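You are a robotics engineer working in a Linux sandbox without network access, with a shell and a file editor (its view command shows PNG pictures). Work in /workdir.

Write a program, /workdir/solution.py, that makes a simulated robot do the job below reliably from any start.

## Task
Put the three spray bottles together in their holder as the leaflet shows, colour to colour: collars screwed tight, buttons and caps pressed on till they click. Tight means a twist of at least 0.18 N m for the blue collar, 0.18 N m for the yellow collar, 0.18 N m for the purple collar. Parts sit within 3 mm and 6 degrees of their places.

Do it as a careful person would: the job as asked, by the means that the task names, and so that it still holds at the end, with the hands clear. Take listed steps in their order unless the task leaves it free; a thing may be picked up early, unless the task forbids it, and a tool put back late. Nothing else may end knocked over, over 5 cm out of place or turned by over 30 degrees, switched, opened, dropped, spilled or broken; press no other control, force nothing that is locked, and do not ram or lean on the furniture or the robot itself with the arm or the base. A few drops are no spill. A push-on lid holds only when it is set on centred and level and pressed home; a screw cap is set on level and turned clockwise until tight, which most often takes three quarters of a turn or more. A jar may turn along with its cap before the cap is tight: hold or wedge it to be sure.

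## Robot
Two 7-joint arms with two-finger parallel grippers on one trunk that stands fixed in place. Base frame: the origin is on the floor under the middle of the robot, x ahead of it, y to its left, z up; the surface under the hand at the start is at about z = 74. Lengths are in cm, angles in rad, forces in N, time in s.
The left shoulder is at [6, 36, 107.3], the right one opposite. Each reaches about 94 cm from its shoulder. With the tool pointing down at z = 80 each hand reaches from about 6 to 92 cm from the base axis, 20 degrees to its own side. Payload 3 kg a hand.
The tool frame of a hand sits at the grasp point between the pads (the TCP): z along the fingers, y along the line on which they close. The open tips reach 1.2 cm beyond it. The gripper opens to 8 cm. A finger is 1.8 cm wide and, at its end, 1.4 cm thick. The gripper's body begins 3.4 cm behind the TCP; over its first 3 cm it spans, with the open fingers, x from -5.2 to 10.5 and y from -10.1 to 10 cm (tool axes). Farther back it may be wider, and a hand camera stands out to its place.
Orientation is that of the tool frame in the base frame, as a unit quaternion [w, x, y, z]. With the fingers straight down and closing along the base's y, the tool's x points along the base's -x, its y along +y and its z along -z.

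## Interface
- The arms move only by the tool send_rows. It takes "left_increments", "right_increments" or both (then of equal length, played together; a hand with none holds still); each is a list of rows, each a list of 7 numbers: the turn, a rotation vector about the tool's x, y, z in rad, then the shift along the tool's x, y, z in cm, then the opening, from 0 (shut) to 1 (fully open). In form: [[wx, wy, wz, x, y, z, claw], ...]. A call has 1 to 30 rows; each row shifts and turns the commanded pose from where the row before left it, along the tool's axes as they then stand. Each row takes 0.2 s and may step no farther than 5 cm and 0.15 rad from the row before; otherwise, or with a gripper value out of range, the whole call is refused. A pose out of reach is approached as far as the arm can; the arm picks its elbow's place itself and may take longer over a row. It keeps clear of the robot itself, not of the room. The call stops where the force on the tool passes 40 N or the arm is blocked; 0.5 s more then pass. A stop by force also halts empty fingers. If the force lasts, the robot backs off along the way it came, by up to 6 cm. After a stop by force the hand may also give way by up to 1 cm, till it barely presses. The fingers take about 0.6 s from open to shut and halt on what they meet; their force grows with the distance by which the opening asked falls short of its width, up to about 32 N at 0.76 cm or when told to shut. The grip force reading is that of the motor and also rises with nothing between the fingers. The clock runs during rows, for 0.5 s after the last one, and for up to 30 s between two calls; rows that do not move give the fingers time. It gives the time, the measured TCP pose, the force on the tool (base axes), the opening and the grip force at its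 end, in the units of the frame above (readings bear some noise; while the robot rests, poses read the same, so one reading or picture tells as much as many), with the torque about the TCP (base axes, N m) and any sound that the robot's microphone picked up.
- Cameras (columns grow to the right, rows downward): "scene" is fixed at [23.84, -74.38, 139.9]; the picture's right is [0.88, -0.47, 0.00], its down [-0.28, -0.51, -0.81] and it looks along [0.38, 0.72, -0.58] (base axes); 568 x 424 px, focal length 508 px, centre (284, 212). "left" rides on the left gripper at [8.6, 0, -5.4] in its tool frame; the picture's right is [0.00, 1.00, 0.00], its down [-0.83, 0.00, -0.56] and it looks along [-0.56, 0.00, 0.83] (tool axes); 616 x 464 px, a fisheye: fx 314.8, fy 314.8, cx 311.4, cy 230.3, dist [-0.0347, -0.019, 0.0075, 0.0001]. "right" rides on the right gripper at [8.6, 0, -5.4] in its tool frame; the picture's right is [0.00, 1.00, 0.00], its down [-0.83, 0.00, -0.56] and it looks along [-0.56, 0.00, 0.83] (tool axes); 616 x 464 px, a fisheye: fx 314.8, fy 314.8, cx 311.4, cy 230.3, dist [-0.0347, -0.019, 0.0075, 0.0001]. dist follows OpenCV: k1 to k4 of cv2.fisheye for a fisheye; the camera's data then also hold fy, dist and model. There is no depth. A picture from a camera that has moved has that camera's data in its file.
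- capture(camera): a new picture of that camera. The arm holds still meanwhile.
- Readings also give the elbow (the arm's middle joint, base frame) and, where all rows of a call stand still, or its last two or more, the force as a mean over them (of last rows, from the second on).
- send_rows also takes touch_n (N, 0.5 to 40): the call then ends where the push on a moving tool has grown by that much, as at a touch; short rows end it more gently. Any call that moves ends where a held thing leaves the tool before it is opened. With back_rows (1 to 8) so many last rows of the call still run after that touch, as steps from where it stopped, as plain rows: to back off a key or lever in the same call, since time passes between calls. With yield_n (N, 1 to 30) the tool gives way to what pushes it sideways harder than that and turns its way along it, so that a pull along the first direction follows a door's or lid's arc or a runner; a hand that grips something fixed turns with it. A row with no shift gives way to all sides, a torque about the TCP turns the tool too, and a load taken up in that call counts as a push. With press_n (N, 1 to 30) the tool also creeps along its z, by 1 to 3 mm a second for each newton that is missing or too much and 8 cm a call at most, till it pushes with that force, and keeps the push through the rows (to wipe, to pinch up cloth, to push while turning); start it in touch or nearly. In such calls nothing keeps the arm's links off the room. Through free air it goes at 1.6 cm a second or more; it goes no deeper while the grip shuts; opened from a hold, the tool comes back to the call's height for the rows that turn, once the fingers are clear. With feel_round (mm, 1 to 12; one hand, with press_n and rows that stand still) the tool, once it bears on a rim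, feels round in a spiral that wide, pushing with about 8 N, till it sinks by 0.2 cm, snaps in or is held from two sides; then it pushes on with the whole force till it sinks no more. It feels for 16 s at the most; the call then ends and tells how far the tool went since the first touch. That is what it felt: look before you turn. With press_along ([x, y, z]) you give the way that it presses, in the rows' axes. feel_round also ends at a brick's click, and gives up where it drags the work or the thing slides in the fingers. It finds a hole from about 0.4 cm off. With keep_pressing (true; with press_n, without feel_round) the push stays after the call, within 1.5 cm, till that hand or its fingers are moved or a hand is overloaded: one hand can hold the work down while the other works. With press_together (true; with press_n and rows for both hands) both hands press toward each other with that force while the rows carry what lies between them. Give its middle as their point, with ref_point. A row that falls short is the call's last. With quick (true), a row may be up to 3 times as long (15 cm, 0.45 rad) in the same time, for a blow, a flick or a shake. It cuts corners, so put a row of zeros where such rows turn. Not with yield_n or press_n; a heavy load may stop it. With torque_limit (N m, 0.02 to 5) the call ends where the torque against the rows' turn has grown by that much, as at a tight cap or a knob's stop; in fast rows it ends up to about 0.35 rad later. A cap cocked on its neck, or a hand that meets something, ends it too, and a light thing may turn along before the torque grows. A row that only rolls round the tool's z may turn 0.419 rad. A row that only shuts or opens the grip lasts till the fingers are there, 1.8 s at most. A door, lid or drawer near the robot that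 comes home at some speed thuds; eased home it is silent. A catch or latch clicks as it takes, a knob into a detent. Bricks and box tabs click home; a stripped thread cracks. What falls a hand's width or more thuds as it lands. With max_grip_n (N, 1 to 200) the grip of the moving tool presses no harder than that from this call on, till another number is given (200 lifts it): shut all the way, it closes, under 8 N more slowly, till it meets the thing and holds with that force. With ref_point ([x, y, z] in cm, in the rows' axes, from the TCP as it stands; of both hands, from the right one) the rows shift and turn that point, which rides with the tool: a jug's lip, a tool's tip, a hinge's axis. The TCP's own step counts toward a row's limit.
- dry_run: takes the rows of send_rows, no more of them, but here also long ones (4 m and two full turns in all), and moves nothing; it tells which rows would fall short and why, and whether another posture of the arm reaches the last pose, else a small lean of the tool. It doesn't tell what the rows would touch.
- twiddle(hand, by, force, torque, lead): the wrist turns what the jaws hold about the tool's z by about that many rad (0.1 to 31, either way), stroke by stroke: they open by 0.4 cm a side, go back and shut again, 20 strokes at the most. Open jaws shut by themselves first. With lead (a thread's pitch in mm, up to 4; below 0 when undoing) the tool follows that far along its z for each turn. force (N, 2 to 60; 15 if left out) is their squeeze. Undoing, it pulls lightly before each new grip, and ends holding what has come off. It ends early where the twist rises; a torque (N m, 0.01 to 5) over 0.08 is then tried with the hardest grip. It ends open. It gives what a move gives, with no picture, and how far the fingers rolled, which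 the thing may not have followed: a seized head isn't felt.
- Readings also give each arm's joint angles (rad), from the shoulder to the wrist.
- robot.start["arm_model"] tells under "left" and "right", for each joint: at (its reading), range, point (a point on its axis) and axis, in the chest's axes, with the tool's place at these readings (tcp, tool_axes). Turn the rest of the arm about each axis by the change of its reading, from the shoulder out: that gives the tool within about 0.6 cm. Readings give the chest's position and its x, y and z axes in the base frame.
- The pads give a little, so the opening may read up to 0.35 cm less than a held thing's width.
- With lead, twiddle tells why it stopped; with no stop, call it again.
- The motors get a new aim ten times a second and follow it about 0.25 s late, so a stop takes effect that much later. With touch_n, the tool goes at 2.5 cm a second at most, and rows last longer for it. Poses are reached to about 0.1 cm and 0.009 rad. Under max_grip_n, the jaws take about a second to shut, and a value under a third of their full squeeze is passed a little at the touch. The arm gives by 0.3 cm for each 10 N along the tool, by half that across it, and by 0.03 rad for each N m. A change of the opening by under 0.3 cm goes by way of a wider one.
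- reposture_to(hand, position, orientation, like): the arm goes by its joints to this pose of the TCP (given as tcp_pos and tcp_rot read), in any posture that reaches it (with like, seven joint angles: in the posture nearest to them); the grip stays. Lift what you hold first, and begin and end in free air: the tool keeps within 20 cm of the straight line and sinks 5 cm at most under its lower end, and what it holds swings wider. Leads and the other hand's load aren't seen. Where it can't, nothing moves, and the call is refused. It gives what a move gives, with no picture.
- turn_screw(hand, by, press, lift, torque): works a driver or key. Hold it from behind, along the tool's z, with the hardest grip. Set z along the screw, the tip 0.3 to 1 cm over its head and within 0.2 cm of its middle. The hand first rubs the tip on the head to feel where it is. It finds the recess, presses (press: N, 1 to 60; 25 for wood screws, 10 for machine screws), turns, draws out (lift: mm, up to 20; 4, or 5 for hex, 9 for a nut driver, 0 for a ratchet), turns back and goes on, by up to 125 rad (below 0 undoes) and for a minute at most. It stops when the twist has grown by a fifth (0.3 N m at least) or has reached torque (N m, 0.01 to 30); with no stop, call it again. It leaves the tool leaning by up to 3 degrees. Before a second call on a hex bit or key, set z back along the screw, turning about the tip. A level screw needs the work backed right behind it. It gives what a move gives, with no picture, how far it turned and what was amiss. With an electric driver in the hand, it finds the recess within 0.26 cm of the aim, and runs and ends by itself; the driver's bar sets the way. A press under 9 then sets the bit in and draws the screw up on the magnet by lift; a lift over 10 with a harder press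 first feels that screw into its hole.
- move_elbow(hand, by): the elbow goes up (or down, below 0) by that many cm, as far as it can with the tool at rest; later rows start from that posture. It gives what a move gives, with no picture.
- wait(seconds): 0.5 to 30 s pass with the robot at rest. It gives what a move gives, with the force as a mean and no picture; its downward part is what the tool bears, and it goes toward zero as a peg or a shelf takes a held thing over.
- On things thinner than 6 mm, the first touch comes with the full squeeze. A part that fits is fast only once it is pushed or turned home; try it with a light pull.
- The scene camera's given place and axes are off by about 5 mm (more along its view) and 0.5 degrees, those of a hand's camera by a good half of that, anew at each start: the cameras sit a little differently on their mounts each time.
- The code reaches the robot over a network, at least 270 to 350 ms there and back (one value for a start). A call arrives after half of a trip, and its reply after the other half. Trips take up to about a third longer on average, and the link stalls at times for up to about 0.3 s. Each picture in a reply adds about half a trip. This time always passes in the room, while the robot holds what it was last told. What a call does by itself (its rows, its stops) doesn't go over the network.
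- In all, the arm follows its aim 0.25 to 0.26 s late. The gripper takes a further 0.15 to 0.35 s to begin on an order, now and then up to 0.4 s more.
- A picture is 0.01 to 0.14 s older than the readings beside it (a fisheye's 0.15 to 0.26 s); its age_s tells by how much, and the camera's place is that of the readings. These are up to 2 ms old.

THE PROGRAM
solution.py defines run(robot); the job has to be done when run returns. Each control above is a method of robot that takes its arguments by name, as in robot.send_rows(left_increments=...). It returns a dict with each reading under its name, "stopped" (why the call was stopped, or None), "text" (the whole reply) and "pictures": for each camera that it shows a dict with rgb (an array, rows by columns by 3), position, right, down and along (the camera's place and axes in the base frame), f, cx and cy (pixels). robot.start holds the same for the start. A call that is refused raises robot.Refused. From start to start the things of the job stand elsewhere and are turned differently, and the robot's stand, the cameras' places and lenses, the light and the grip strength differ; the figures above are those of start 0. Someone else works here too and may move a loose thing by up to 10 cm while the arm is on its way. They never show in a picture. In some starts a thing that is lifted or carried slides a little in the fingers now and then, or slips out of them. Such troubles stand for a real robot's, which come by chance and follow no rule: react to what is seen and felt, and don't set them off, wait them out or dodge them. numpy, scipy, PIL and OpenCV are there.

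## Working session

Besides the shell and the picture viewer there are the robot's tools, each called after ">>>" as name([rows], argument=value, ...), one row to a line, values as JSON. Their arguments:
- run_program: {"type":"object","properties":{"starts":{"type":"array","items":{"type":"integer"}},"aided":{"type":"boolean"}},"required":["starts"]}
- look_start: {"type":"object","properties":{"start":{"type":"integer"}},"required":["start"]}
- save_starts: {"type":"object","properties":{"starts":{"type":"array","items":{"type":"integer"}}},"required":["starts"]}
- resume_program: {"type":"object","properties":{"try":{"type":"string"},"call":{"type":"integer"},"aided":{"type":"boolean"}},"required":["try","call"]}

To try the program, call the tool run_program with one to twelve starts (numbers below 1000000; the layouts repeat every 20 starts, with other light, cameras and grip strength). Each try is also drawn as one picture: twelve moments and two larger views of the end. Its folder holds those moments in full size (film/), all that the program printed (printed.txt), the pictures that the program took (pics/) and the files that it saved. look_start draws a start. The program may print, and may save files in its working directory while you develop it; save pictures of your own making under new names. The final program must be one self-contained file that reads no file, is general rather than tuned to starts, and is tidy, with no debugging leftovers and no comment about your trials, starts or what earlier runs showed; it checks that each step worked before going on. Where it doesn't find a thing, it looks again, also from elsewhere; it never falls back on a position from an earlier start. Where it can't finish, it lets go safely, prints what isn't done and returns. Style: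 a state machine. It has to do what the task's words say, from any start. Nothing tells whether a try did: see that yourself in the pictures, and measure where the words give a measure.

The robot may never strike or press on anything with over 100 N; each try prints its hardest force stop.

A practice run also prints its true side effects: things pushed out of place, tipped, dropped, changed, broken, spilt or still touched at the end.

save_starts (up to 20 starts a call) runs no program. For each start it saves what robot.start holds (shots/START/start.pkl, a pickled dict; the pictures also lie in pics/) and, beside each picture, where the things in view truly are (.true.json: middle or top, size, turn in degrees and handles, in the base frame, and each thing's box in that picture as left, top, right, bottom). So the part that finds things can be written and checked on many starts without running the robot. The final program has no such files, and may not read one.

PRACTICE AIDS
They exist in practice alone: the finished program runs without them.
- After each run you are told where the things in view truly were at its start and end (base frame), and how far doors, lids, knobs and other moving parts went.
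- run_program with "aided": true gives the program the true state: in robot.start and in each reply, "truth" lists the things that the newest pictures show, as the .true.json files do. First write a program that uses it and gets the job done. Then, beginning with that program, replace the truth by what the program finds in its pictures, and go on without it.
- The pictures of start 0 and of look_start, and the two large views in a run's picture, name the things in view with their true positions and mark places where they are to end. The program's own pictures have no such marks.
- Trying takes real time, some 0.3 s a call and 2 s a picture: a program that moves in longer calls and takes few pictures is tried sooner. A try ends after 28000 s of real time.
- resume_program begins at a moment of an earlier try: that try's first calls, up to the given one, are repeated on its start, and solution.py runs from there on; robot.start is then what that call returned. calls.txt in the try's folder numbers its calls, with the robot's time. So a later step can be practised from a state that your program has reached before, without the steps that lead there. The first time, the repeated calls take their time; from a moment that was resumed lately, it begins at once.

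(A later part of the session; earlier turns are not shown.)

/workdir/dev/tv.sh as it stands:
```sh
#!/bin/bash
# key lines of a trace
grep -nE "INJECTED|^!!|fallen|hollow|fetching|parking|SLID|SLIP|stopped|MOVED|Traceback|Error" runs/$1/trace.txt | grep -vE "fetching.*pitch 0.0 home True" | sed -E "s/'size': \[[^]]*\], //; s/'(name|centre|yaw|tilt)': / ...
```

```bash
cd /workdir; ls runs/034_start206 runs/034_start206/film | head -40; dev/tv.sh 034_start206 230 | head -14; echo; dev/tv.sh 034_start209 230 | head -14; cat dev/synth.py dev/t_askew.py
```

```text
runs/034_start206:
calls.txt
film
film.png
log.pkl
pics
printed.txt
solution.py
trace.txt

runs/034_start206/film:
00_0s.png
01_34s.png
02_80s.png
03_154s.png
04_221s.png
05_329s.png
06_463s.png
07_656s.png
08_913s.png
09_1068s.png
10_1319s.png
11_1528s.png
87: l58 t=142.4 n=2 p=[53.68 -3.42 81.13] y=-1.57 pt=-0.01 w=4.13 f=[1.2 0.2 0.6] mz=-0.01 press_n=7 feel_round=3 the left tool went since the first touch: [-0.12, 0.05, 0.05] stopped in row 2 (left hand): it sank and bears again,
105: parking [61. 16. 75.53] yaw -0.74 pitch 0.11
117: MOVED {'spray button', [60.9, 16.1, 74.7], -136.0, 0
123: fallen button 3 24.0 [60.88 16.11 74.72] ax [-0. -0. 1.] 0.81 | [54.32 0.79 81.56] ax [1. 0.06 0.02] 0.72 | [40.9 20.28 74.75] ax [ 0.96 -0.28 0. ] 0.00 |
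133: fallen button 4 6.0 [60.86 16.09 74.73] ax [-0. 0. 1.] 0.93 |
134: hollow top 0.01/0.71 top 0.00/0.72 top 0.01/0.72 top 0.01/0.72
249: r153 t=380.3 n=30 p=[ 54.29 -24.55 96.36] y=0.55 pt=0.01 w=0.0 f=[0.4 0.3 0.8] mz=0.01 heard: thud stopped in row 22 (right hand): the held thing left the tool
250:!! carry: the pump has left the fingers
256: MOVED {'spray pump', [53.7, -30.3, 75.4], -176.0, 77
263: fallen pump 3 24.0 [ 53.93 -26.27 76.41] ax [0.08 0.97 0.23] 0.69 | [ 53.93 -26.28 76.42] ax [0.08 0.97 0.23] 0.68 | [ 72.61 -10.62 75.29] ax [-0.01 0.99 0.12] 0.50 |
273: fallen pump 4 6.0 [ 53.93 -26.27 76.37] ax [0.07 0.97 0.23] 0.74 | [ 53.7 -29.88 75.29] ax [0.34 0.93 0.12] 0.36 | [ 50.82 -20.27 89.14] ax [-0.43 0.9 0. ] 0.15 |
306: fetching yellow cap [ 42.9 -25.34 74. ] cost 0.02 right yaw 0.59 pitch 0.0 home False at [ 42.9 -25.34 76.6 ]
315: parking [ 73. -34. 76.61] yaw 0.42 pitch 0.00
326: MOVED {'yellow cap', [73.1, -34.1, 75.8], -86.0, 0

84: l55 t=134.1 n=2 p=[43.59 11.46 81. ] y=0.00 pt=-0.01 w=4.13 f=[ 0.3 0.7 -0.1] mz=-0.03 press_n=7 feel_round=3 the left tool went since the first touch: [-0.14, 0.0, -1.98] stopped in row 2 (left hand): it sank and bears again,
93: fetching yellow bottle [36.96 16.71 74. ] cost 0.34 left yaw -0.83 pitch 0.1 home True at [36.96 16.71 80.28]
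119: l74 t=171.2 n=2 p=[43.75 2.93 81.08] y=-1.58 pt=0.10 w=4.15 f=[ 1. -0.2 0.4] mz=0.02 press_n=7 feel_round=3 the left tool went since the first touch: [-0.09, 0.0, -1.98] stopped in row 2 (left hand): it sank and bears again, 
128: fetching purple bottle [64.05 32.31 74. ] cost 0.34 left yaw -0.19 pitch 0.1 home True at [64.05 32.31 80.28]
207: r123 t=296.1 n=26 p=[47.71 -7.7 96.18] y=0.79 pt=0.01 w=0.0 f=[-0.3 -0.6 0.3] mz=-0.01 heard: thud stopped in row 18 (right hand): the held thing left the tool
208:!! carry: the pump has left the fingers
214: MOVED {'spray pump', [59.4, -14.0, 74.8], -48.0, 83
221: fallen pump 3 24.0 [ 62.48 -11.3 75.29] ax [0.74 0.67 0.12] 0.92 | [ 62.48 -11.3 75.29] ax [0.74 0.67 0.12] 0.91 | [ 62.46 -11.3 75.33] ax [0.74 0.66 0.1 ] 0.86 |
230: fallen pump 4 6.0 [ 62.51 -11.31 75.29] ax [0.74 0.66 0.12] 0.72 | [ 62.51 -11.31 75.29] ax [0.74 0.66 0.12] 0.72 | [ 62.51 -11.31 75.29] ax [0.74 0.66 0.12] 0.71 |
263: fetching pump [ 61.57 -12.16 75.15] cost 8.08 right yaw 0.73 pitch 0.0 home False at [ 62.63 -11.21 75.4 ]
273: parking None
290: fallen pump 3 24.0 [ 62.48 -11.18 75.29] ax [0.74 0.67 0.12] 0.83 | [ 45.48 -11.76 76.29] ax [ 0.92 -0.37 0.12] 0.58 | [68.52 -5.57 75.29] ax [ 0.13 -0.98 0.12] 0.50 |
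299: fallen pump 4 6.0 [ 62.49 -11.19 75.29] ax [0.73 0.67 0.12] 0.75 | [ 62.49 -11.19 75.29] ax [0.73 0.67 0.12] 0.74 | [ 62.49 -11.19 75.29] ax [0.74 0.67 0.12] 0.74 |
301: fetching pump [ 61.55 -12.04 75.15] cost 8.12 right yaw 0.74 pitch 0.0 home False at [ 62.6 -11.09 75.4 ]
"""Plans whole jobs on real and made-up layouts, without the robot."""
import sys,time; sys.path.insert(0,'/workdir/dev')
from lg import *
LAY=pickle.load(open('/workdir/dev/layouts.pkl','rb'))
class A(Arm):
    def __init__(s,name,cam):
        s.name=name; s.side=1 if name=='left' else -1; s.shoulder=np.array([6.0,36.0*s.side,107.3]); s.camera=Camera.__new__(Camera); s.camera.__dict__.update(cam)
def make(n):
    _,plain,bare,cams=LAY[n%20]; sc=Scene(); sc.__dict__.update({k:x for k,x in unplain(pickle.loads(pickle.dumps(plain))).items() if x is not None})
    if hasattr(sc,'centre_stand'): sc.centre_stand()
    sol.bare_table=lambda views: bare; sc.note_doubts([])
    if n>=20:
        rng=np.random.default_rng(n); parts=[p for p in sc.loose if p.kind!='pump']; sc.loose=[p for p in sc.loose if p.kind=='pump']; H=sc.holder.pos
        edge=ndimage.distance_transform_edt(sc.doubt==0)*CELL
        for p in parts:
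            while True:
                p.pos=np.r_[H[0]+np.clip(rng.normal(-2,12),-30,30),H[1]+rng.uniform(-40,45),74]; r=p.shape.radius*(1.3 if p.kind=='bottle' else 1)
                c=np.rint((p.pos[:2]-WORKSPACE[0,0,:2])/CELL).astype(int)
                if not(H[0]-19<p.pos[0]<H[0]+27) or edge[tuple(c)]<5: continue
                if min(b.gap(p.pos+.3*UP) for b in sc.holder.boxes())-r>0.3 and sc.stand.boxes()[1].gap(p.pos+.5*UP)-r>2.4 and sc.leaflet.boxes()[1].gap(p.pos)-r>3.5 and all(np.linalg.norm(p.pos-o.pos)-r-o.shape.radius>2.3 for o in sc.loose): break
            p.rot=spun(rng.uniform(-3,3)); sc.loose.append(p)
    return sc,Planner(sc,[A(k,cams[k]) for k in('right','left')])
def show(pl): return f'{pl.part} {pl.part.pos[:2].round()} {pl.cost:.1f}'+(f' {pl.arm.name[0]} {pl.grasp.pitch}' if pl.arm else '')
def play(n):
    sc,P=make(n); out=[]; arm=None; steps=[(k,c) for k in ORDER for c in COLOURS]; parks=0; t0=time.time(); ok=True
    while steps:
        k,c=steps[0]; seat=sc.seat_of(k,c)
        pl=(k=='bottle' and parks<4 and P.clearing(arm)) or P.fetching(seat,arm)
        if not pl.arm or parks>8:
            p=sc.loose_like(seat)[0]; ok=False
            out.append(f'STUCK {p} {p.pos[:2].round(1)} H{sc.holder.boxes()[0].gap(p.pos+UP):.1f} S{sc.stand.boxes()[0].gap(p.pos+UP):.1f} L{sc.leaflet.boxes()[1].gap(p.pos):.1f} parks {parks}'); sc.loose.remove(p); sc.stacks[c].append(seat); steps.pop(0); parks=0; continue
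        arm=pl.arm; arm.pose=pl.grasp; arm.rot=pl.grasp.rot; sc.loose.remove(pl.part)
        if not pl.homeward:
            held=gripped(pl.part,arm); g=P.parking(arm,held) or pl.grasp; q=carried(held,g.pos,g.rot); sc.loose.append(q); out.append(f'park {show(pl)}'); parks+=1; continue
        if pl.cost>6: out.append(show(pl))
        sc.stacks[c].append(seat); steps.pop(0); parks=0
    return f'{n} {"ok" if ok else "FAIL"} {time.time()-t0:.0f}s '+'; '.join(out)
if __name__=='__main__':
    from multiprocessing import Pool
    ns=[int(a) for a in sys.argv[1:]] if len(sys.argv)!=3 else range(int(sys.argv[1]),int(sys.argv[2]))
    with Pool(2) as p:
        for r in p.imap(play,ns): print(r,flush=True)
import sys; sys.path.insert(0,'/workdir/dev')
from synth import *
def trial(n):
    rng=np.random.default_rng(n); sc,P=make(n%20); kind=('button','collar','cap')[n//20%3]
    i=ORDER.index(kind)
    for k in ORDER[:i]:
        for c in COLOURS: sc.stacks[c].append(sc.seat_of(k,c))
    sc.loose=[p for p in sc.loose if ORDER.index(p.kind)>=i]
    seat=sc.seat_of(kind,'yellow'); sc.loose=[p for p in sc.loose if p.name!=seat.name]
    fx=(sc.holder,sc.stand,sc.leaflet)[rng.choice(3,p=[.45,.45,.1])]
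    while True:
        p=Part(*seat.name,np.zeros(3),spun(rng.uniform(-3.2,3.2))@turned([0,math.pi/2,0]))
        p.pos=p.pos+np.r_[fx.pos[:2]+rng.uniform(-22,22,2),0]; p.pos[2]+=TABLE-p.lowest
        skin=np.vstack([b.skin(.3) for b in p.boxes()])
        g=min(b.gap(skin).min() for b in fx.boxes())
        if 0<g<rng.choice([.3,3]) and min(b.gap(skin).min() for b in boxes_of(sc.things()))>0 and p.pos[0]<sc.leaflet.pos[0]: break
    sc.loose.append(p); t=time.time()
    pl=P.fetching(seat,None)
    how='none' if not pl.arm else 'neighbour' if pl.part is not p else 'askew' if pl.spare else 'square'
    loc=within(p,fx.pos,fx.rot)
    return kind,type(fx).__name__,how,f'{n} {kind} {type(fx).__name__} gap {g:.1f} loc {loc.middle[:2].round(1)} ax {loc.rot[:2,2].round(1)} {how} {pl.cost:.1f} {time.time()-t:.0f}s'
if __name__=='__main__':
    from multiprocessing import Pool
    C=Counter()
    with Pool(2) as p:
        for k,f,h,s in p.imap(trial,range(int(sys.argv[1]),int(sys.argv[2]))):
            C[k,h]+=1
            if h in('none','neighbour'): print(s,flush=True)
    print(sorted(C.items()))
```

```bash
cd /workdir; cat dev/src/b_vision.py
```

```text
# ---------------------------------------------------------------- pictures

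class Camera:
    """A hand's camera: its stated seat on the tool, and what calibration adds to that."""

    def __init__(self, picture, tool_pos, tool_rot):
        self.seat_rot = tool_rot.T @ self.axes(picture)
        self.seat_pos = tool_rot.T @ (np.array(picture["position"]) - tool_pos)
        self.correction = np.zeros(6)
        self.table_tint = np.zeros(3)

    @staticmethod
    def axes(picture):
        left, _, right = np.linalg.svd([picture[key] for key in ("right", "down", "along")])
        return (left @ right).T

    def learn_table(self, views):
        """The commonest tint on the table's plane is the table's; colours are judged against it."""
        points = lattice(np.arange(30.0, 70), np.arange(-40.0, 40), [TABLE]).reshape(-1, 3)
        tints = np.vstack([view.pick(view.tint, points[view.sees(points)]) for view in views])
        counts, *bins = np.histogram2d(*tints[:, :2].T, bins=200, range=[(-1, 1)] * 2)
        peak = np.unravel_index(ndimage.gaussian_filter(counts, 2).argmax(), counts.shape)
        near = np.hypot(*(tints[:, :2] - [bins[0][peak[0]], bins[1][peak[1]]]).T) < 0.05
        self.table_tint = np.median(tints[near], axis=0)


class View:
    """One picture of a hand's camera."""
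    LABELS = ("other", "table", "white", "wood") + COLOURS

    def __init__(self, picture, camera, opening):
        self.camera, self.rgb = camera, np.asarray(picture["rgb"])
        self.focal, self.lens = picture["f"], picture["dist"]
        self.middle = np.array([picture["cx"], picture["cy"]])
        self.stated_eye, self.stated_axes = np.array(picture["position"]), Camera.axes(picture)
        self.tool_rot = self.stated_axes @ camera.seat_rot.T
        self.tool_pos = self.stated_eye - self.tool_rot @ camera.seat_pos
        self.hand = [replace(box, half=box.half + 0.1).placed(self.tool_pos, self.tool_rot)
                     for box in finger_boxes(opening) + PALM]

    @property
    def eye(self):
        return self.stated_eye + self.stated_axes @ self.camera.correction[:3]

    @property
    def axes(self):
        return self.stated_axes @ turned(self.camera.correction[3:])

    def project(self, points):
        local = (points - self.eye) @ self.axes
        off_axis = np.hypot(local[..., 0], local[..., 1]) + 1e-12
        angle = np.arctan2(off_axis, local[..., 2])
        bent = angle * np.polyval([*self.lens[::-1], 1.0], np.minimum(angle * angle, 2.0))
        return self.middle + (self.focal * bent / off_axis)[..., None] * local[..., :2]

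    def pixel_size(self, point):
        return np.linalg.norm(self.eye - point) / self.focal

    def sees(self, points, blockers=()):
        spots = self.project(points)
        seen = ((spots > 6) & (spots < np.array(self.rgb.shape[1::-1]) - 7)).all(-1)
        seen &= np.linalg.norm(spots - self.middle, axis=-1) < 0.96 * self.focal
        eye = self.eye
        for blocker in [*self.hand, *blockers]:
            seen[seen] = ~blocker.covers(eye, points[seen])
        return seen

    def pick(self, image, points):
        column, row = np.moveaxis(np.rint(self.project(points)).astype(int), -1, 0)
        return image[row.clip(0, image.shape[0] - 1), column.clip(0, image.shape[1] - 1)]

    @cached_property
    def smooth(self):
        return cv2.GaussianBlur(self.rgb.astype(np.float32), (0, 0), 0.6)

    @cached_property
    def tint(self):
        """Logarithms of red over green, blue over green, and green."""
        red, green, blue = np.moveaxis(np.log(cv2.GaussianBlur(self.smooth, (0, 0), 0.6) + 4), -1, 0)
        return np.dstack([red - green, blue - green, green])

    @cached_property
    def labels(self):
        red, blue, light = np.moveaxis(self.tint - self.camera.table_tint, -1, 0)
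        strength = np.hypot(red - 0.09, blue - 0.09)
        hue = np.degrees(np.arctan2(blue - 0.09, red - 0.09))
        tests = [np.hypot(red, 0.6 * blue) < 0.045,
                 (strength < 0.13) & (red > 0.03) & (light > -0.8),
                 (strength > 0.16) & (hue > -67) & (hue < -35),
                 (strength > 0.12) & (hue > 100),
                 (strength > 0.22) & (hue > -100) & (hue <= -67),
                 (strength > 0.12) & (hue > 45) & (hue <= 100)]
        return np.select(tests, range(1, len(self.LABELS))).astype(np.uint8)

    def shows(self, points, label):
        return self.pick(self.labels, points) == self.LABELS.index(label)

    def patches(self, colour):
        return ndimage.binary_fill_holes(self.labels == self.LABELS.index(colour))

    @cached_property
    def faintest(self):
        """The least contrast that counts as an edge; it is lower in the shade."""
        return np.minimum(3.0, 1.0 + 0.022 * cv2.GaussianBlur(self.smooth.mean(2), (0, 0), 2.0))

    @cached_property
    def grain(self):
        """The way that edges run at each pixel, as a doubled angle that saturates with contrast."""
        image = cv2.GaussianBlur(self.smooth, (0, 0), 0.8)
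        across, down = (cv2.Sobel(image, -1, dx, 1 - dx, scale=0.125) for dx in (1, 0))
        xx, yy, xy = (across * across).sum(2), (down * down).sum(2), (across * down).sum(2)
        doubled = np.dstack([xx - yy, 2 * xy]) / (xx + yy + self.faintest ** 2)[..., None]
        return cv2.GaussianBlur(doubled, (0, 0), 0.8)

    def normals(self, edges):
        along = unit(self.project(edges[:, :3] + 0.01 * edges[:, 3:]) - self.project(edges[:, :3]))
        return np.column_stack([-along[:, 1], along[:, 0]])

    def agreement(self, edges, shifts):
        """How well the picture's edges run along the given ones, for each shift of these."""
        x, y = self.normals(edges).T
        grain = self.pick(self.grain, edges[None, :, :3] + shifts[:, None])
        return (grain[..., 0] * (x * x - y * y) + grain[..., 1] * 2 * x * y).sum(1)

    def misses(self, edges, reach):
        """How many pixels beside each given edge point the picture has an edge (nan: none)."""
        normals, steps = self.normals(edges), np.arange(-reach - 1, reach + 1.1, 0.5)
        paths = self.project(edges[:, :3])[:, None] + steps[None, :, None] * normals[:, None]
        along = (normals[:, ::-1] * [1, -1])[:, None]
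        profile = sum(cv2.remap(self.smooth, (paths + k * along).astype(np.float32), None,
                                cv2.INTER_CUBIC, borderMode=cv2.BORDER_REPLICATE) for k in (-1, 0, 1))
        slope = np.linalg.norm(profile[:, 2:] - profile[:, :-2], axis=2) / 3
        before, here, after, steps = slope[:, :-2], slope[:, 1:-1], slope[:, 2:], steps[2:-2]
        peaks = here * (here >= np.maximum(before, after)) * np.exp(-0.5 * (steps / reach) ** 2)
        best = np.arange(len(edges)), peaks.argmax(1)
        bend = np.minimum(before[best] - 2 * here[best] + after[best], -1e-6)
        clear = peaks[best] > self.pick(self.faintest, edges[:, :3])
        return np.where(clear, steps[best[1]] + (before[best] - after[best]) / bend / 4, np.nan)

    def slopes(self, edges):
        """Pixels that each edge point moves across its edge for a shift of 1 cm along each axis."""
        points, normals = edges[:, :3], self.normals(edges)
        moved = self.project(points[None] + 0.01 * np.eye(3)[:, None]) - self.project(points)
        return 100 * (moved * normals).sum(-1).T

    def edges_of(self, things, blockers=()):
        """The edges of things that this picture should show."""
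        edges = [thing.outline(self.eye) for thing in things]
        return np.vstack([own[self.sees(own[:, :3], [*blockers, *(t for t in things if t is not thing)])]
                          for thing, own in zip(things, edges)])


# ---------------------------------------------------------------- fitting models to pictures

def robust_step(slopes, misses, drift, leeway):
    """The least-squares step that discounts stray edges and keeps drift within its leeway."""
    found = np.isfinite(misses)
    slopes, misses = slopes[found], misses[found]
    stiffness, step = 1 / np.maximum(leeway, 1e-5) ** 2, np.zeros(len(drift))
    for width in (3.0, 1.5, 0.8, 0.5, 0.5):
        weighted = slopes.T / (1 + ((misses - slopes @ step) / width) ** 2)
        step = np.linalg.solve(weighted @ slopes + np.diag(stiffness), weighted @ misses - stiffness * drift)
    return step


def moved(things, motion):
    """Things shifted, and turned about the first one's origin, as one body."""
    pivot, rot = things[0].pos, turned(motion[3:])
    return [replace(t, pos=pivot + motion[:3] + rot @ (t.pos - pivot), rot=rot @ t.rot) for t in things]


def fit(views, things, leeway, blockers=(), axes=np.eye(3), drift=None):
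    """Moves things as one body onto the pictures' edges.

    leeway holds the expected error along and about the given axes. Returns the moved things and
    the share of their edge points that the pictures bear out.
    """
    drift = np.zeros(6) if drift is None else drift
    for reach in (3.5, 2.5, 2.0, 2.0):
        slopes, misses = [], []
        for view in views:
            edges = view.edges_of(things, blockers)
            if len(edges):
                slope = view.slopes(edges)
                slopes.append(np.hstack([slope @ axes, np.cross(edges[:, :3] - things[0].pos, slope) @ axes]))
                misses.append(view.misses(edges, reach))
        if sum(map(len, misses)) < 12:
            return things, 0.0
        slopes, misses = np.vstack(slopes), np.concatenate(misses)
        step = robust_step(slopes, misses, drift, np.array(leeway))
        things, drift = moved(things, np.r_[axes @ step[:3], axes @ step[3:]]), drift + step
    return things, float(np.mean(np.abs(misses - slopes @ step) < 1.0))


def best_shift(views, things, shifts, blockers=()):
    """The shift at which things agree best with the pictures' edges, and that agreement."""
    total, count = np.zeros(len(shifts)), 0
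    for view in views:
        edges = view.edges_of(things, blockers)
        if len(edges):
            total, count = total + view.agreement(edges, shifts), count + len(edges)
    return shifts[total.argmax()], total.max() / max(count, 12)


def locate(views, guesses, reach, blockers=(), spin=0.0):
    """Searches round each guess (a list of things) on its level, and fits the best one there."""
    step = 2.0 * min(view.pixel_size(guesses[0][0].pos) for view in views)
    shifts = lattice(spread(reach, step), spread(reach, step), [0.0]).reshape(-1, 3)
    trials = [(*best_shift(views, guess, shifts, blockers), guess) for guess in guesses]
    shift, _, guess = max(trials, key=lambda trial: trial[1])
    return fit(views, moved(guess, np.r_[shift, 0, 0, 0]), (0.3, 0.3, 0, 0, 0, spin), blockers)


def locate_held(view, part, blockers):
    """Fits a part that sits between the fingers as it is thought to. Returns it with its support."""
    (still,), support = fit([view], [part], (0.04, 0.03, 0.02, 0.004, 0.004, 0.01), blockers, view.tool_rot)
    return still, support


def pixels_apart(view, part, other):
    ends = [view.project(np.array([p.at(p.shape.bottom), p.at(p.shape.top)])) for p in (part, other)]
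    return np.linalg.norm(ends[0] - ends[1], axis=1).max()


def locate_slipped(view, part, blockers):
    """The pose of a held part if it seems to have slid down or swung between the fingers, else None."""
    axes, (_, support) = view.tool_rot, locate_held(view, part, blockers)
    shift, _ = best_shift([view], [part], np.outer(np.arange(-0.4, 2.0, 0.03), -UP), blockers)
    leeway = (0.02, 0.02, 0.1, 0.004, 0.004, 0.01)
    (slid,), better = fit([view], [replace(part, pos=part.pos + shift)], leeway, blockers)
    if abs(slid.pos[2] - part.pos[2]) > 0.15 and better > max(support + 0.03, 0.6):
        return slid
    if support > 0.6:
        return None
    shifts = lattice(spread(0.9, 0.06), [0.0], 0.6 + spread(1.2, 0.06)).reshape(-1, 3) @ axes.T
    trials = []
    for angle in spread(0.6, 0.06):
        rot = turned(angle * axes[:, 1])
        swung = replace(part, pos=view.tool_pos + rot @ (part.pos - view.tool_pos), rot=rot @ part.rot)
        shift, agreement = best_shift([view], [swung], shifts, blockers)
        trials.append((agreement, replace(swung, pos=swung.pos + shift)))
    fits = [fit([view], [guess], (0.2, 0.03, 0.2, 0.004, 0.06, 0.01), blockers, axes)
            for _, guess in sorted(trials, key=lambda trial: -trial[0])[:4]]
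    (swung,), better = max(fits, key=lambda found: found[1])
    return swung if better > max(support + 0.2, 0.6) and pixels_apart(view, part, swung) > 5 else None


def calibrate(camera, views, holder):
    """Finds the camera's true seat and the holder's place from pictures of the holder.

    Returns the holder and the share of its edge points that the pictures bear out.
    """
    leeway, drift = np.array([0.4, 0.4, 0.6, 0.01, 0.01, 0.01, 2.0, 2.0, 0.1]), np.zeros(9)
    drift[:6] = camera.correction
    sightings = []
    for view in views:
        rough, _ = locate([view], [moved([holder], np.r_[0, 0, 0, turn * UP]) for turn in spread(0.04, 0.02)],
                          1.2, spin=0.1)
        (exact,), support = fit([view], rough, (0.5, 0.5, 0.8, 0.01, 0.01, 0.03))
        if support > 0.5 and len(view.edges_of([exact])) > 70:
            sightings.append((view, exact))
    if len(sightings) < 2:
        return holder, 0.0
    for round_ in range(6):
        slopes, misses = [], []
        for view, exact in sightings:
            seen = view.sees(exact.outline(view.eye)[:, :3])
            edges = holder.outline(view.eye)[seen]
            if round_ == 0:
                offsets = view.project(exact.outline(view.eye)[seen, :3]) - view.project(edges[:, :3])
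                misses.append((offsets * view.normals(edges)).sum(1))
            else:
                misses.append(view.misses(edges, 2.0))
            slope, points = view.slopes(edges), edges[:, :3]
            slopes.append(np.hstack([-slope @ view.axes, -np.cross(points - view.eye, slope) @ view.axes,
                                     slope[:, :2], np.cross(points - holder.pos, slope)[:, 2:]]))
        slopes, misses = np.vstack(slopes), np.concatenate(misses)
        step = robust_step(slopes, misses, drift, leeway)
        drift += step
        camera.correction = drift[:6].copy()
        holder, = moved([holder], np.r_[step[6:8], 0, 0, 0, step[8]])
    return holder, float(np.mean(np.abs(misses - slopes @ step) < 1.0))


# ---------------------------------------------------------------- finding things by colour

FOUND = 0.6
CELL = 0.5
WORKSPACE = lattice(np.arange(15, 105, CELL), np.arange(-70, 70, CELL), [0.0])[:, :, 0]


def cells_under(points):
    cells = np.rint((points[..., :2] - WORKSPACE[0, 0, :2]) / CELL).astype(int)
    return tuple(cells.clip(0, np.array(WORKSPACE.shape[:2]) - 1).T)


def share(views, points, label, blockers=()):
    """For each point, the share of the pictures that see it in which it has the label's colour."""
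    shown = np.array([view.shows(points, label) for view in views])
< truncated lines 302-323 >
...*places[scores.argmax()], angle, scores.max())
    return best


def find_holder(views):
    top = WORKSPACE + (TABLE + Holder.HEIGHT) * UP
    strip = np.mean(Holder.STRIP[:2])
    maps = [(share(views, top, colour), [(0, y + along) for along in spread(2.6, 0.65)])
            for colour, y in Holder.SPACING.items()]
    wood = [(x - strip, y) for x in (-1.5, 0, 1.5, 3) for y in (-12, -5.5, -4.2, -3, 3, 4.2, 5.5, 12)]
    maps.append((share(views, top, "wood"), wood))
    x, y, angle, score = best_pattern(maps, maps[1][0] > 0.3, spread(math.pi, 0.035))
    pos = np.array([x, y, TABLE + Holder.HEIGHT]) - spun(angle) @ [strip, 0, 0]
    return Holder(pos, spun(angle)) if score > 0.4 else None


def find_stand(views, count):
    """Finds the stand by its wooden top and the white pumps in it, of which there are at least count."""
    top = WORKSPACE + (TABLE + Stand.HEIGHT) * UP
    wood = share(views, top, "wood")
    board = [(x, y) for x in (-2.1, 2.1) for y in spread(8.2, 2.05)]
    board += [(x, y) for x in (-1, 0, 1) for y in (-8.2, -2.75, 2.75, 8.2)]
    pumps = [(x, slot + y) for slot in Stand.SLOTS for x, y in itertools.product((-0.5, 0, 0.5), repeat=2)]
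    maps = [(wood ** 2, board), (share(views, top + 0.3 * UP, "white"), pumps)]
    anchors = ndimage.uniform_filter(wood, 9) > 0.4
    x, y, angle, score = best_pattern(maps, anchors, spread(math.pi / 2, 0.035))
    return Stand(np.array([x, y, TABLE + Stand.HEIGHT]), spun(angle)) if score > 0.3 * math.sqrt(count) else None


def stand_is_gone(views, stand):
    """Tells whether the pictures show the place of the stand's top, and little wood there."""
    board = lattice([-2.1, 2.1], spread(8.2, 2.05), [0.0]).reshape(-1, 3) @ stand.rot.T + stand.pos
    seen = np.any([view.sees(board) for view in views], axis=0)
    return seen.mean() > 0.5 and share(views, board[seen], "wood").mean() < 0.55


def bare_table(views):
    """The cells of the workspace where some picture shows the table itself."""
    cells = WORKSPACE + TABLE * UP
    return ndimage.binary_opening(share(views, cells, "table") > 0.15, np.ones((2, 2)))


def find_leaflet(views, bare):
    along = spread(Leaflet.HALF - 1, 2.0)
    front = [(x, y) for x in (-0.6, -1.5) for y in along]
    beside = [(x, y * (Leaflet.HALF + gap)) for x in (1, 3, 5) for y in (-1, 1) for gap in (0.6, 1.5)]
    sheet = [(x, y) for x in (0.6, 1.5, 5) for y in along]
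    paper = share(views, WORKSPACE + TABLE * UP, "white")
    free = bare.astype(float)
    maps = [(free, front), (free, beside), (1 - free, sheet), (np.sqrt(paper), sheet)]
    anchors = ndimage.binary_dilation(bare) & (ndimage.maximum_filter(paper, 5) > 0.5)
    anchors &= ndimage.binary_dilation(~bare)
    x, y, angle, score = best_pattern(maps, anchors, spread(0.7, 0.025))
    return Leaflet(np.array([x, y, TABLE]), spun(angle)) if score > 0.6 else None


def colour_spots(views, kind, colour, cells, blockers):
    """Free places on the table where a part may stand, judged by colour alone, likeliest first."""
    shape = SHAPES[kind]
    core = cells + (TABLE + (0.85 if kind in ("bottle", "button") else 0.5) * shape.top) * UP
    blur = 0.35 * min(shape.radius, 1.5) / CELL
    inner = ndimage.gaussian_filter(share(views, core, colour, blockers), blur)
    score = inner - 0.8 * ndimage.gaussian_filter(inner, 1.5 * shape.radius / CELL)
    peaks = (score == ndimage.maximum_filter(score, 3)) & (score > 0.08)
    spots = (cells + TABLE * UP)[peaks][np.argsort(-score[peaks])]
    for box in boxes_of(blockers):
        spots = spots[box.gap(spots + 0.3 * UP) > 0.3]
    around = share(views, spots[:, None] + circle(shape.radius + 1.0, 0)[:, :3], "table")
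    return spots[(around > 0).mean(1) > 0.35]


def colour_match(views, part, blockers):
    """The share of the part's inside that shows in its colour."""
    radius, bottom, top = part.shape.tiers[{"bottle": 1, "pump": 3}.get(part.kind, 0)]
    heights = (0.0, 0.5) if part.kind == "bottle" else (0.4, 0.9)
    inside = np.vstack([circle(0.6 * radius, bottom + k * (top - bottom))[:, :3] for k in heights])
    points = inside @ part.rot.T + part.pos
    seen = [view.sees(points, blockers) for view in views]
    hits = sum((mask & view.shows(points, part.colour)).sum() for view, mask in zip(views, seen))
    return hits / np.sum(seen) if np.sum(seen) > 0.6 * len(points) else 0.0


def nearest_views(views, part, blockers):
    views = [view for view in views if view.sees(part.at(0.7 * part.shape.top)[None], blockers)[0]]
    return sorted(views, key=lambda view: np.linalg.norm(view.eye - part.pos))[:5]


def spins_of(part, angles):
    """The part turned about the vertical through its middle."""
    return [[part.posed(spun(angle) @ part.rot)] for angle in angles]


def credit(views, part, blockers):
    """How far a fit can be trusted, by the part's colour and by how large it shows."""
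    pixels = sum(2 * part.shape.radius / view.pixel_size(part.pos) for view in views)
    return min(1.0, colour_match(views, part, blockers) / 0.6) * min(1.0, pixels / 20)


def sight_part(views, guess, reach, blockers):
    """Looks for a part near a guess. Returns it with a score between 0 and 1."""
    views = nearest_views(views, guess, blockers)
    if not views:
        return guess, 0.0
    angles = spread(math.pi / 4, math.pi / 20)[1:] if guess.kind == "bottle" else (0.0,)
    (part,), support = locate(views, spins_of(guess, angles), reach, blockers, 0.1 * (len(angles) > 1))
    return part, support * credit(views, part, blockers)


def resight(view, part, blockers):
    """A known part as a close picture shows it; None if it has gone, and unchanged if it is hidden."""
    if len(view.edges_of([part], blockers)) < 0.4 * len(part.outline(view.eye)):
        return part
    angles = spread(0.2, 0.1) if part.kind == "bottle" or part.lying else (0.0,)
    (seen,), support = locate([view], spins_of(part, angles), 1.0, blockers, 0.1 * (len(angles) > 1))
    return seen if support + 0.25 * colour_match([view], seen, blockers) > 0.68 else None


def sight_seated(views, seat, stack, blockers):
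    """Looks for a part on its seat or right above it. Returns it with a score between 0 and 1."""
    views = nearest_views(views, seat, blockers)
    if not views:
        return seat, 0.0
    guesses = [[replace(seat, pos=seat.pos + rise * UP)] for rise in np.arange(0, seat.shape.snug + 0.3, 0.1)]
    found, _ = locate(views, guesses, 0.15, blockers + stack)
    (part,), support = fit(views, found, (0.1, 0.1, 0.1, 0.02, 0.02, 0), blockers + stack)
    return part, support * credit(views, part, blockers)


def find_parts(views, kind, colour, blockers, cells=WORKSPACE):
    """The upright parts of a kind and colour on the table, each with its score, best first."""
    spots = colour_spots(views, kind, colour, cells, blockers)[:10 if colour == "white" else 4]
    found = [sight_part(views, Part(kind, colour, pos), 1.5 if kind == "bottle" else 1.0, blockers)
             for pos in spots]
    found.sort(key=lambda item: -item[1])
    return [(part, score) for i, (part, score) in enumerate(found)
            if all(np.linalg.norm(part.pos - other.pos) > part.shape.radius for other, _ in found[:i])]


# ---------------------------------------------------------------- finding a part that has fallen

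def colour_clouds(views, model, centre, reach, things):
    """Places round a point that show a part's colour from all sides, likeliest first."""
    heights = np.arange(TABLE + 0.7, TABLE + (15 if model.kind == "pump" else 8.5), CELL)
    points = lattice(centre[0] + spread(reach, CELL), centre[1] + spread(reach, CELL), heights)
    shown = np.array([view.pick(view.patches(model.colour), points) for view in views])
    some = shown.sum(0) > 1
    spots, votes, doubts = points[some], 0, 0
    alike = [thing for thing in things
             if isinstance(thing, Leaflet) or isinstance(thing, Part) and thing.colour == model.colour]
    for view, hit in zip(views, shown[:, some]):
        seen = view.sees(spots, things)
        behind = view.eye + (spots - view.eye) * (view.eye[2] - TABLE) / (view.eye[2] - spots[:, 2:])
        votes, doubts = votes + (seen & hit & view.sees(behind, alike)), doubts + (seen & ~hit)
    cloud = np.zeros(some.shape)
    cloud[some] = np.clip(votes - 1 - 2 * doubts, 0, 2) / 2
    size = model.shape.width / 2 / CELL
    score = ndimage.gaussian_filter(cloud, 0.5 * size) - ndimage.gaussian_filter(cloud, 1.5 * size)
    peaks = (score == ndimage.maximum_filter(score, 3 + 2 * int(size))) & (score > 0.04)
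    spots = points[peaks]
    spots = spots[np.argsort(-score[peaks] / (15 + np.linalg.norm(spots - centre, axis=1)))]
    for box in boxes_of(things):
        spots = spots[box.gap(spots) > 0.2]
    return spots


def shrink_into(views, maps, part, blockers, freedom):
    """Moves a part till it shows inside the patches of its colour; also tells how far it still sticks out.

    maps hold each pixel's distance from those patches; freedom marks the shifts and turns allowed.
    """
    spacing = max(0.7, 0.6 * part.shape.radius)
    skin = np.vstack([box.skin(spacing) for box in Part(*part.name, np.zeros(3)).boxes()])
    scale = np.diag([1.0] * 3 + [1 / part.shape.top] * 3)[:, np.flatnonzero(freedom)]
    for _ in range(2):
        arms = skin @ part.rot.T + part.pos - part.middle
        seen = [view.sees(part.middle + arms, blockers) for view in views]

        def excess(amounts):
            motion = scale @ amounts
            points = part.middle + motion[:3] + arms @ turned(motion[3:]).T
            beside = [ndimage.map_coordinates(image, view.project(points[mask]).T[::-1], order=1, mode="nearest")
                      * view.pixel_size(part.middle) for view, image, mask in zip(views, maps, seen)]
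            return np.concatenate([*beside, 3 * (TABLE - 0.1 - points[:, 2]).clip(0), 0.03 * amounts])

        start = np.full(scale.shape[1], 0.1)
        result = optimize.least_squares(excess, start, loss="soft_l1", f_scale=0.1, ftol=0.01)
        motion = scale @ result.x
        part = replace(part, pos=part.pos + motion[:3]).posed(turned(motion[3:]) @ part.rot)
    return part, np.abs(result.fun).mean()


def resting_poses(model, spot, things):
    """A part upright, upside down and lying in several ways, on whatever is under a spot."""
    tops = [box.centre[2] + box.extent[2] for box in boxes_of(things)
            if box.gap(np.r_[spot[:2], box.centre[2]]) < 0.3]
    levels = {TABLE, max([TABLE] + [top for top in tops if top < spot[2]])}
    rots = [spun(angle) @ turned([0, model.shape.lying_tilt, 0]) for angle in np.arange(8) * math.pi / 4]
    if model.kind != "pump":
        angles = (0.0, math.pi / 4) if model.kind == "bottle" else (0.0,)
        rots += [spun(angle) * [1, up, up] for angle in angles for up in (1, -1)]
    parts = [replace(model, pos=model.pos + spot - model.middle).posed(rot) for rot in rots]
    return [replace(part, pos=part.pos + (level - part.lowest) * UP) for part in parts for level in levels]


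def likeliest(trials, count):
    """Of parts with their errors, the best ones that differ in axis or height."""
    parts = [part for part, _ in sorted(trials, key=lambda trial: trial[1])]
    return [part for i, part in enumerate(parts)
            if all(part.rot[:, 2] @ other.rot[:, 2] < 0.98 or abs(part.pos[2] - other.pos[2]) > 0.3
                   for other in parts[:i])][:count]


def plausibility(views, part, blockers):
    """Lowers the score of a fit that shows little, lies inside another thing or lacks the colour."""
    shown = sum(len(view.edges_of([part], blockers)) / (1 + len(part.outline(view.eye))) for view in views)
    least_gap = 0.35 * min(part.shape.width, part.shape.top)
    apart = all(box.gap(part.middle) > least_gap for box in boxes_of(blockers) + [TABLE_TOP])
    return apart * min(1.0, shown / 1.5) * credit(views, part, blockers)


def pin_down(views, maps, model, spot, blockers):
    """The pose of a part at a spot, with its score: at rest on something level, or else propped up."""
    trials = [shrink_into(views, maps, part, blockers, (1, 1, 0, 0, 0, 1))
              for part in resting_poses(model, spot, blockers)]
    lying = likeliest([trial for trial in trials if trial[0].lying], 4)
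    fits = []
    for part in lying + likeliest([trial for trial in trials if not trial[0].lying], 4):
        step = 0.2 / (part.shape.top - part.shape.bottom)
        angles = spread(0.3, step) if part.lying or part.kind == "bottle" else (0.0,)
        fits.append(locate(views, spins_of(part, angles), 0.6, blockers, 0.1 * (len(angles) > 1)))
    starts = [replace(part, pos=part.pos + spot - part.middle) for part in lying]
    for part in likeliest([shrink_into(views, maps, start, blockers, [1] * 6) for start in starts], 2):
        found, support = fit(views, [part], (0.3, 0.3, 0.3, 0.15, 0.15, 0.15), blockers)
        fits.append((found, support - 0.1))
    scored = [(part, support * plausibility(views, part, blockers)) for (part,), support in fits]
    return max(scored, key=lambda item: item[1])


def hollowness(view, part, height, blockers):
    """How patchily an end face of a part is lit, and how squarely the picture shows it."""
    radius, outward = part.shape.radius, part.rot[:, 2] * (1 if height else -1)
    rings = np.vstack([circle(k * radius, height)[:, :3] for k in (0.1, 0.3, 0.5, 0.7)])
    face = rings @ part.rot.T + part.pos
    squareness = unit(view.eye - part.at(height)) @ outward
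    if squareness < 0.35 or not view.sees(face, blockers).all():
        return 0.0, 0.0
    light, plane = np.log(view.pick(view.smooth.mean(2), face) + 4), rings * [1, 1, 0] + UP
    return np.std(light - plane @ np.linalg.lstsq(plane, light, rcond=None)[0]), squareness


def right_way_round(views, part, blockers):
    """A cap or a button has much the same outline both ways round; its open end is the one with shade in it."""
    if part.kind not in ("cap", "button"):
        return part
    ends = [(sign, *hollowness(view, part, height, blockers))
            for view in views for sign, height in ((1, 0.0), (-1, part.shape.top))]
    agrees = sum(sign * weight * (hollow - 0.07) for sign, hollow, weight in ends) >= 0
    return part if agrees else part.posed(part.rot * [1, -1, -1])


def find_fallen(views, model, centre, reach, things):
    """Parts like the model in any pose round a point, each with its score, best first."""
    maps, found = [ndimage.distance_transform_edt(~view.patches(model.colour)) for view in views], []
    for spot in colour_clouds(views, model, centre, reach, things)[:7 if reach > 10 else 3] if views else ():
        blockers = [thing for thing in things
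                    if not isinstance(thing, Part) or np.linalg.norm(thing.pos - spot) < 20]
        part, score = pin_down(views, maps, model, spot, blockers)
        found.append((right_way_round(views, part, blockers), score))
    return sorted(found, key=lambda item: -item[1])
```

View /workdir/runs/034_start206/film/11_1528s.png

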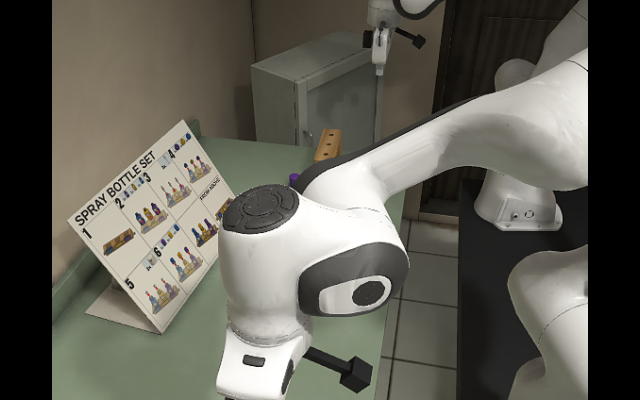

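```bash
cd /workdir; cat dev/lg.py; for r in runs/0[12]*_start* runs/03*_start*; do [ -f $r/trace.txt ] && grep -H -E "^!! (carry|seat|park|grasp): the .* has left" $r/trace.txt | grep -v INJ; done | sed 's/runs\///; s/\/trace.txt//' | awk '{print $1,$(NF-4)}' | sort | uniq -c | awk '{printf "%s %s %s; ", $1,$2,$3}'
```

```text
import sys,pickle,glob; sys.path.insert(0,'/workdir/dev')
import sol
from sol import *
from PIL import Image
np.set_printoptions(precision=2,suppress=True,linewidth=200)
def unplain(x):
    if isinstance(x,tuple) and len(x)==2 and x[0] in('Part','Holder','Stand','Leaflet'): return getattr(sol,x[0])(**x[1])
    if isinstance(x,dict): return {k:unplain(v) for k,v in x.items()}
    if isinstance(x,list): return [unplain(v) for v in x]
    return x
class Log:
    def __init__(s,run):
        s.L=pickle.load(open(sorted(glob.glob(f"/workdir/runs/{run}/log.pkl")+glob.glob(f"/workdir/runs/{run}_*/log.pkl"))[0],'rb')); s.cams={}
        for l in s.L:
            c=s.cams.setdefault(l['cam'],Camera.__new__(Camera)); c.seat_pos,c.seat_rot=l['seat']; c.correction=l['corr']; c.table_tint=l['tint']
    def __len__(s): return len(s.L)
    def __getitem__(s,i):
        l=s.L[i]; p=dict(l['pic']); p['rgb']=cv2.imdecode(p['rgb'],1); v=View(p,s.cams[l['cam']],l['w'])
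        v.job=unplain(l['job']); v.scene=Scene(); v.scene.__dict__.update({k:x for k,x in v.job['scene'].items() if x is not None}); v.truth=l['truth']; v.tag=l['tag']; v.n=i; v.l=l
        return v
def crop(v,things,size=None,out=400,blockers=(),gain=1.3,centre=None):
    uv=v.project(v.edges_of(things,blockers)[:,:3]) if things else np.zeros((0,2))
    if centre is not None: c=v.project(np.array(centre,float))
    elif len(uv): c=(uv.min(0)+uv.max(0))/2
    else: c=v.middle
    size=size or (np.ptp(uv,axis=0).max()/2+15 if len(uv) else 300); s=out/(2*size)
    M=np.array([[s,0,-(c[0]-size)*s],[0,s,-(c[1]-size)*s]])
    im=cv2.warpAffine(np.clip(v.rgb*float(gain),0,255).astype(np.uint8),M,(out,out),flags=cv2.INTER_CUBIC)
    for p in uv: cv2.circle(im,tuple((M@np.r_[p,1]*16).astype(int).tolist()),18,(255,0,0),-1,cv2.LINE_AA,4)
    im=im[::-1,::-1].copy(); cv2.putText(im,f'{getattr(v,"n","")} {getattr(v,"tag","")}',(3,12),0,.45,(255,255,0)); return im
def sheet(ims,cols=4,path='/tmp/a.png'):
    ims=list(ims); ims+=[ims[0]*0]*(-len(ims)%cols)
    Image.fromarray(np.vstack([np.hstack(ims[i:i+cols]) for i in range(0,len(ims),cols)])).save(path)
1 020_start27:!! bottle; 1 020_start31:!! cap; 1 020_start36:!! bottle; 1 023_start41:!! bottle; 1 023_start41:!! button; 1 023_start41:!! cap; 1 023_start41:!! pump; 1 023_start42:!! bottle; 1 023_start42:!! button; 1 023_start42:!! cap; 1 023_start42:!! collar; 1 023_start42:!! pump; 1 023_start44:!! bottle; 1 023_start44:!! button; 1 023_start44:!! cap; 1 023_start44:!! collar; 1 023_start44:!! pump; 1 024_start101:!! bottle; 1 024_start108:!! collar; 1 025_start108:!! collar; 1 025_start111:!! bottle; 1 025_start111:!! button; 1 025_start112:!! bottle; 1 028_start143:!! button; 1 028_start159:!! bottle; 1 029_start160:!! button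; 1 029_start160:!! cap; 1 029_start160:!! collar; 1 029_start163:!! button; 2 029_start163:!! cap; 1 029_start163:!! collar; 1 029_start165:!! button; 1 029_start165:!! cap; 1 029_start165:!! collar; 1 029_start167:!! button; 1 029_start167:!! collar; 1 032_start176:!! collar; 1 033_start36:!! bottle; 1 034_start206:!! button; 1 034_start206:!! pump; 1 034_start209:!! pump; 
```

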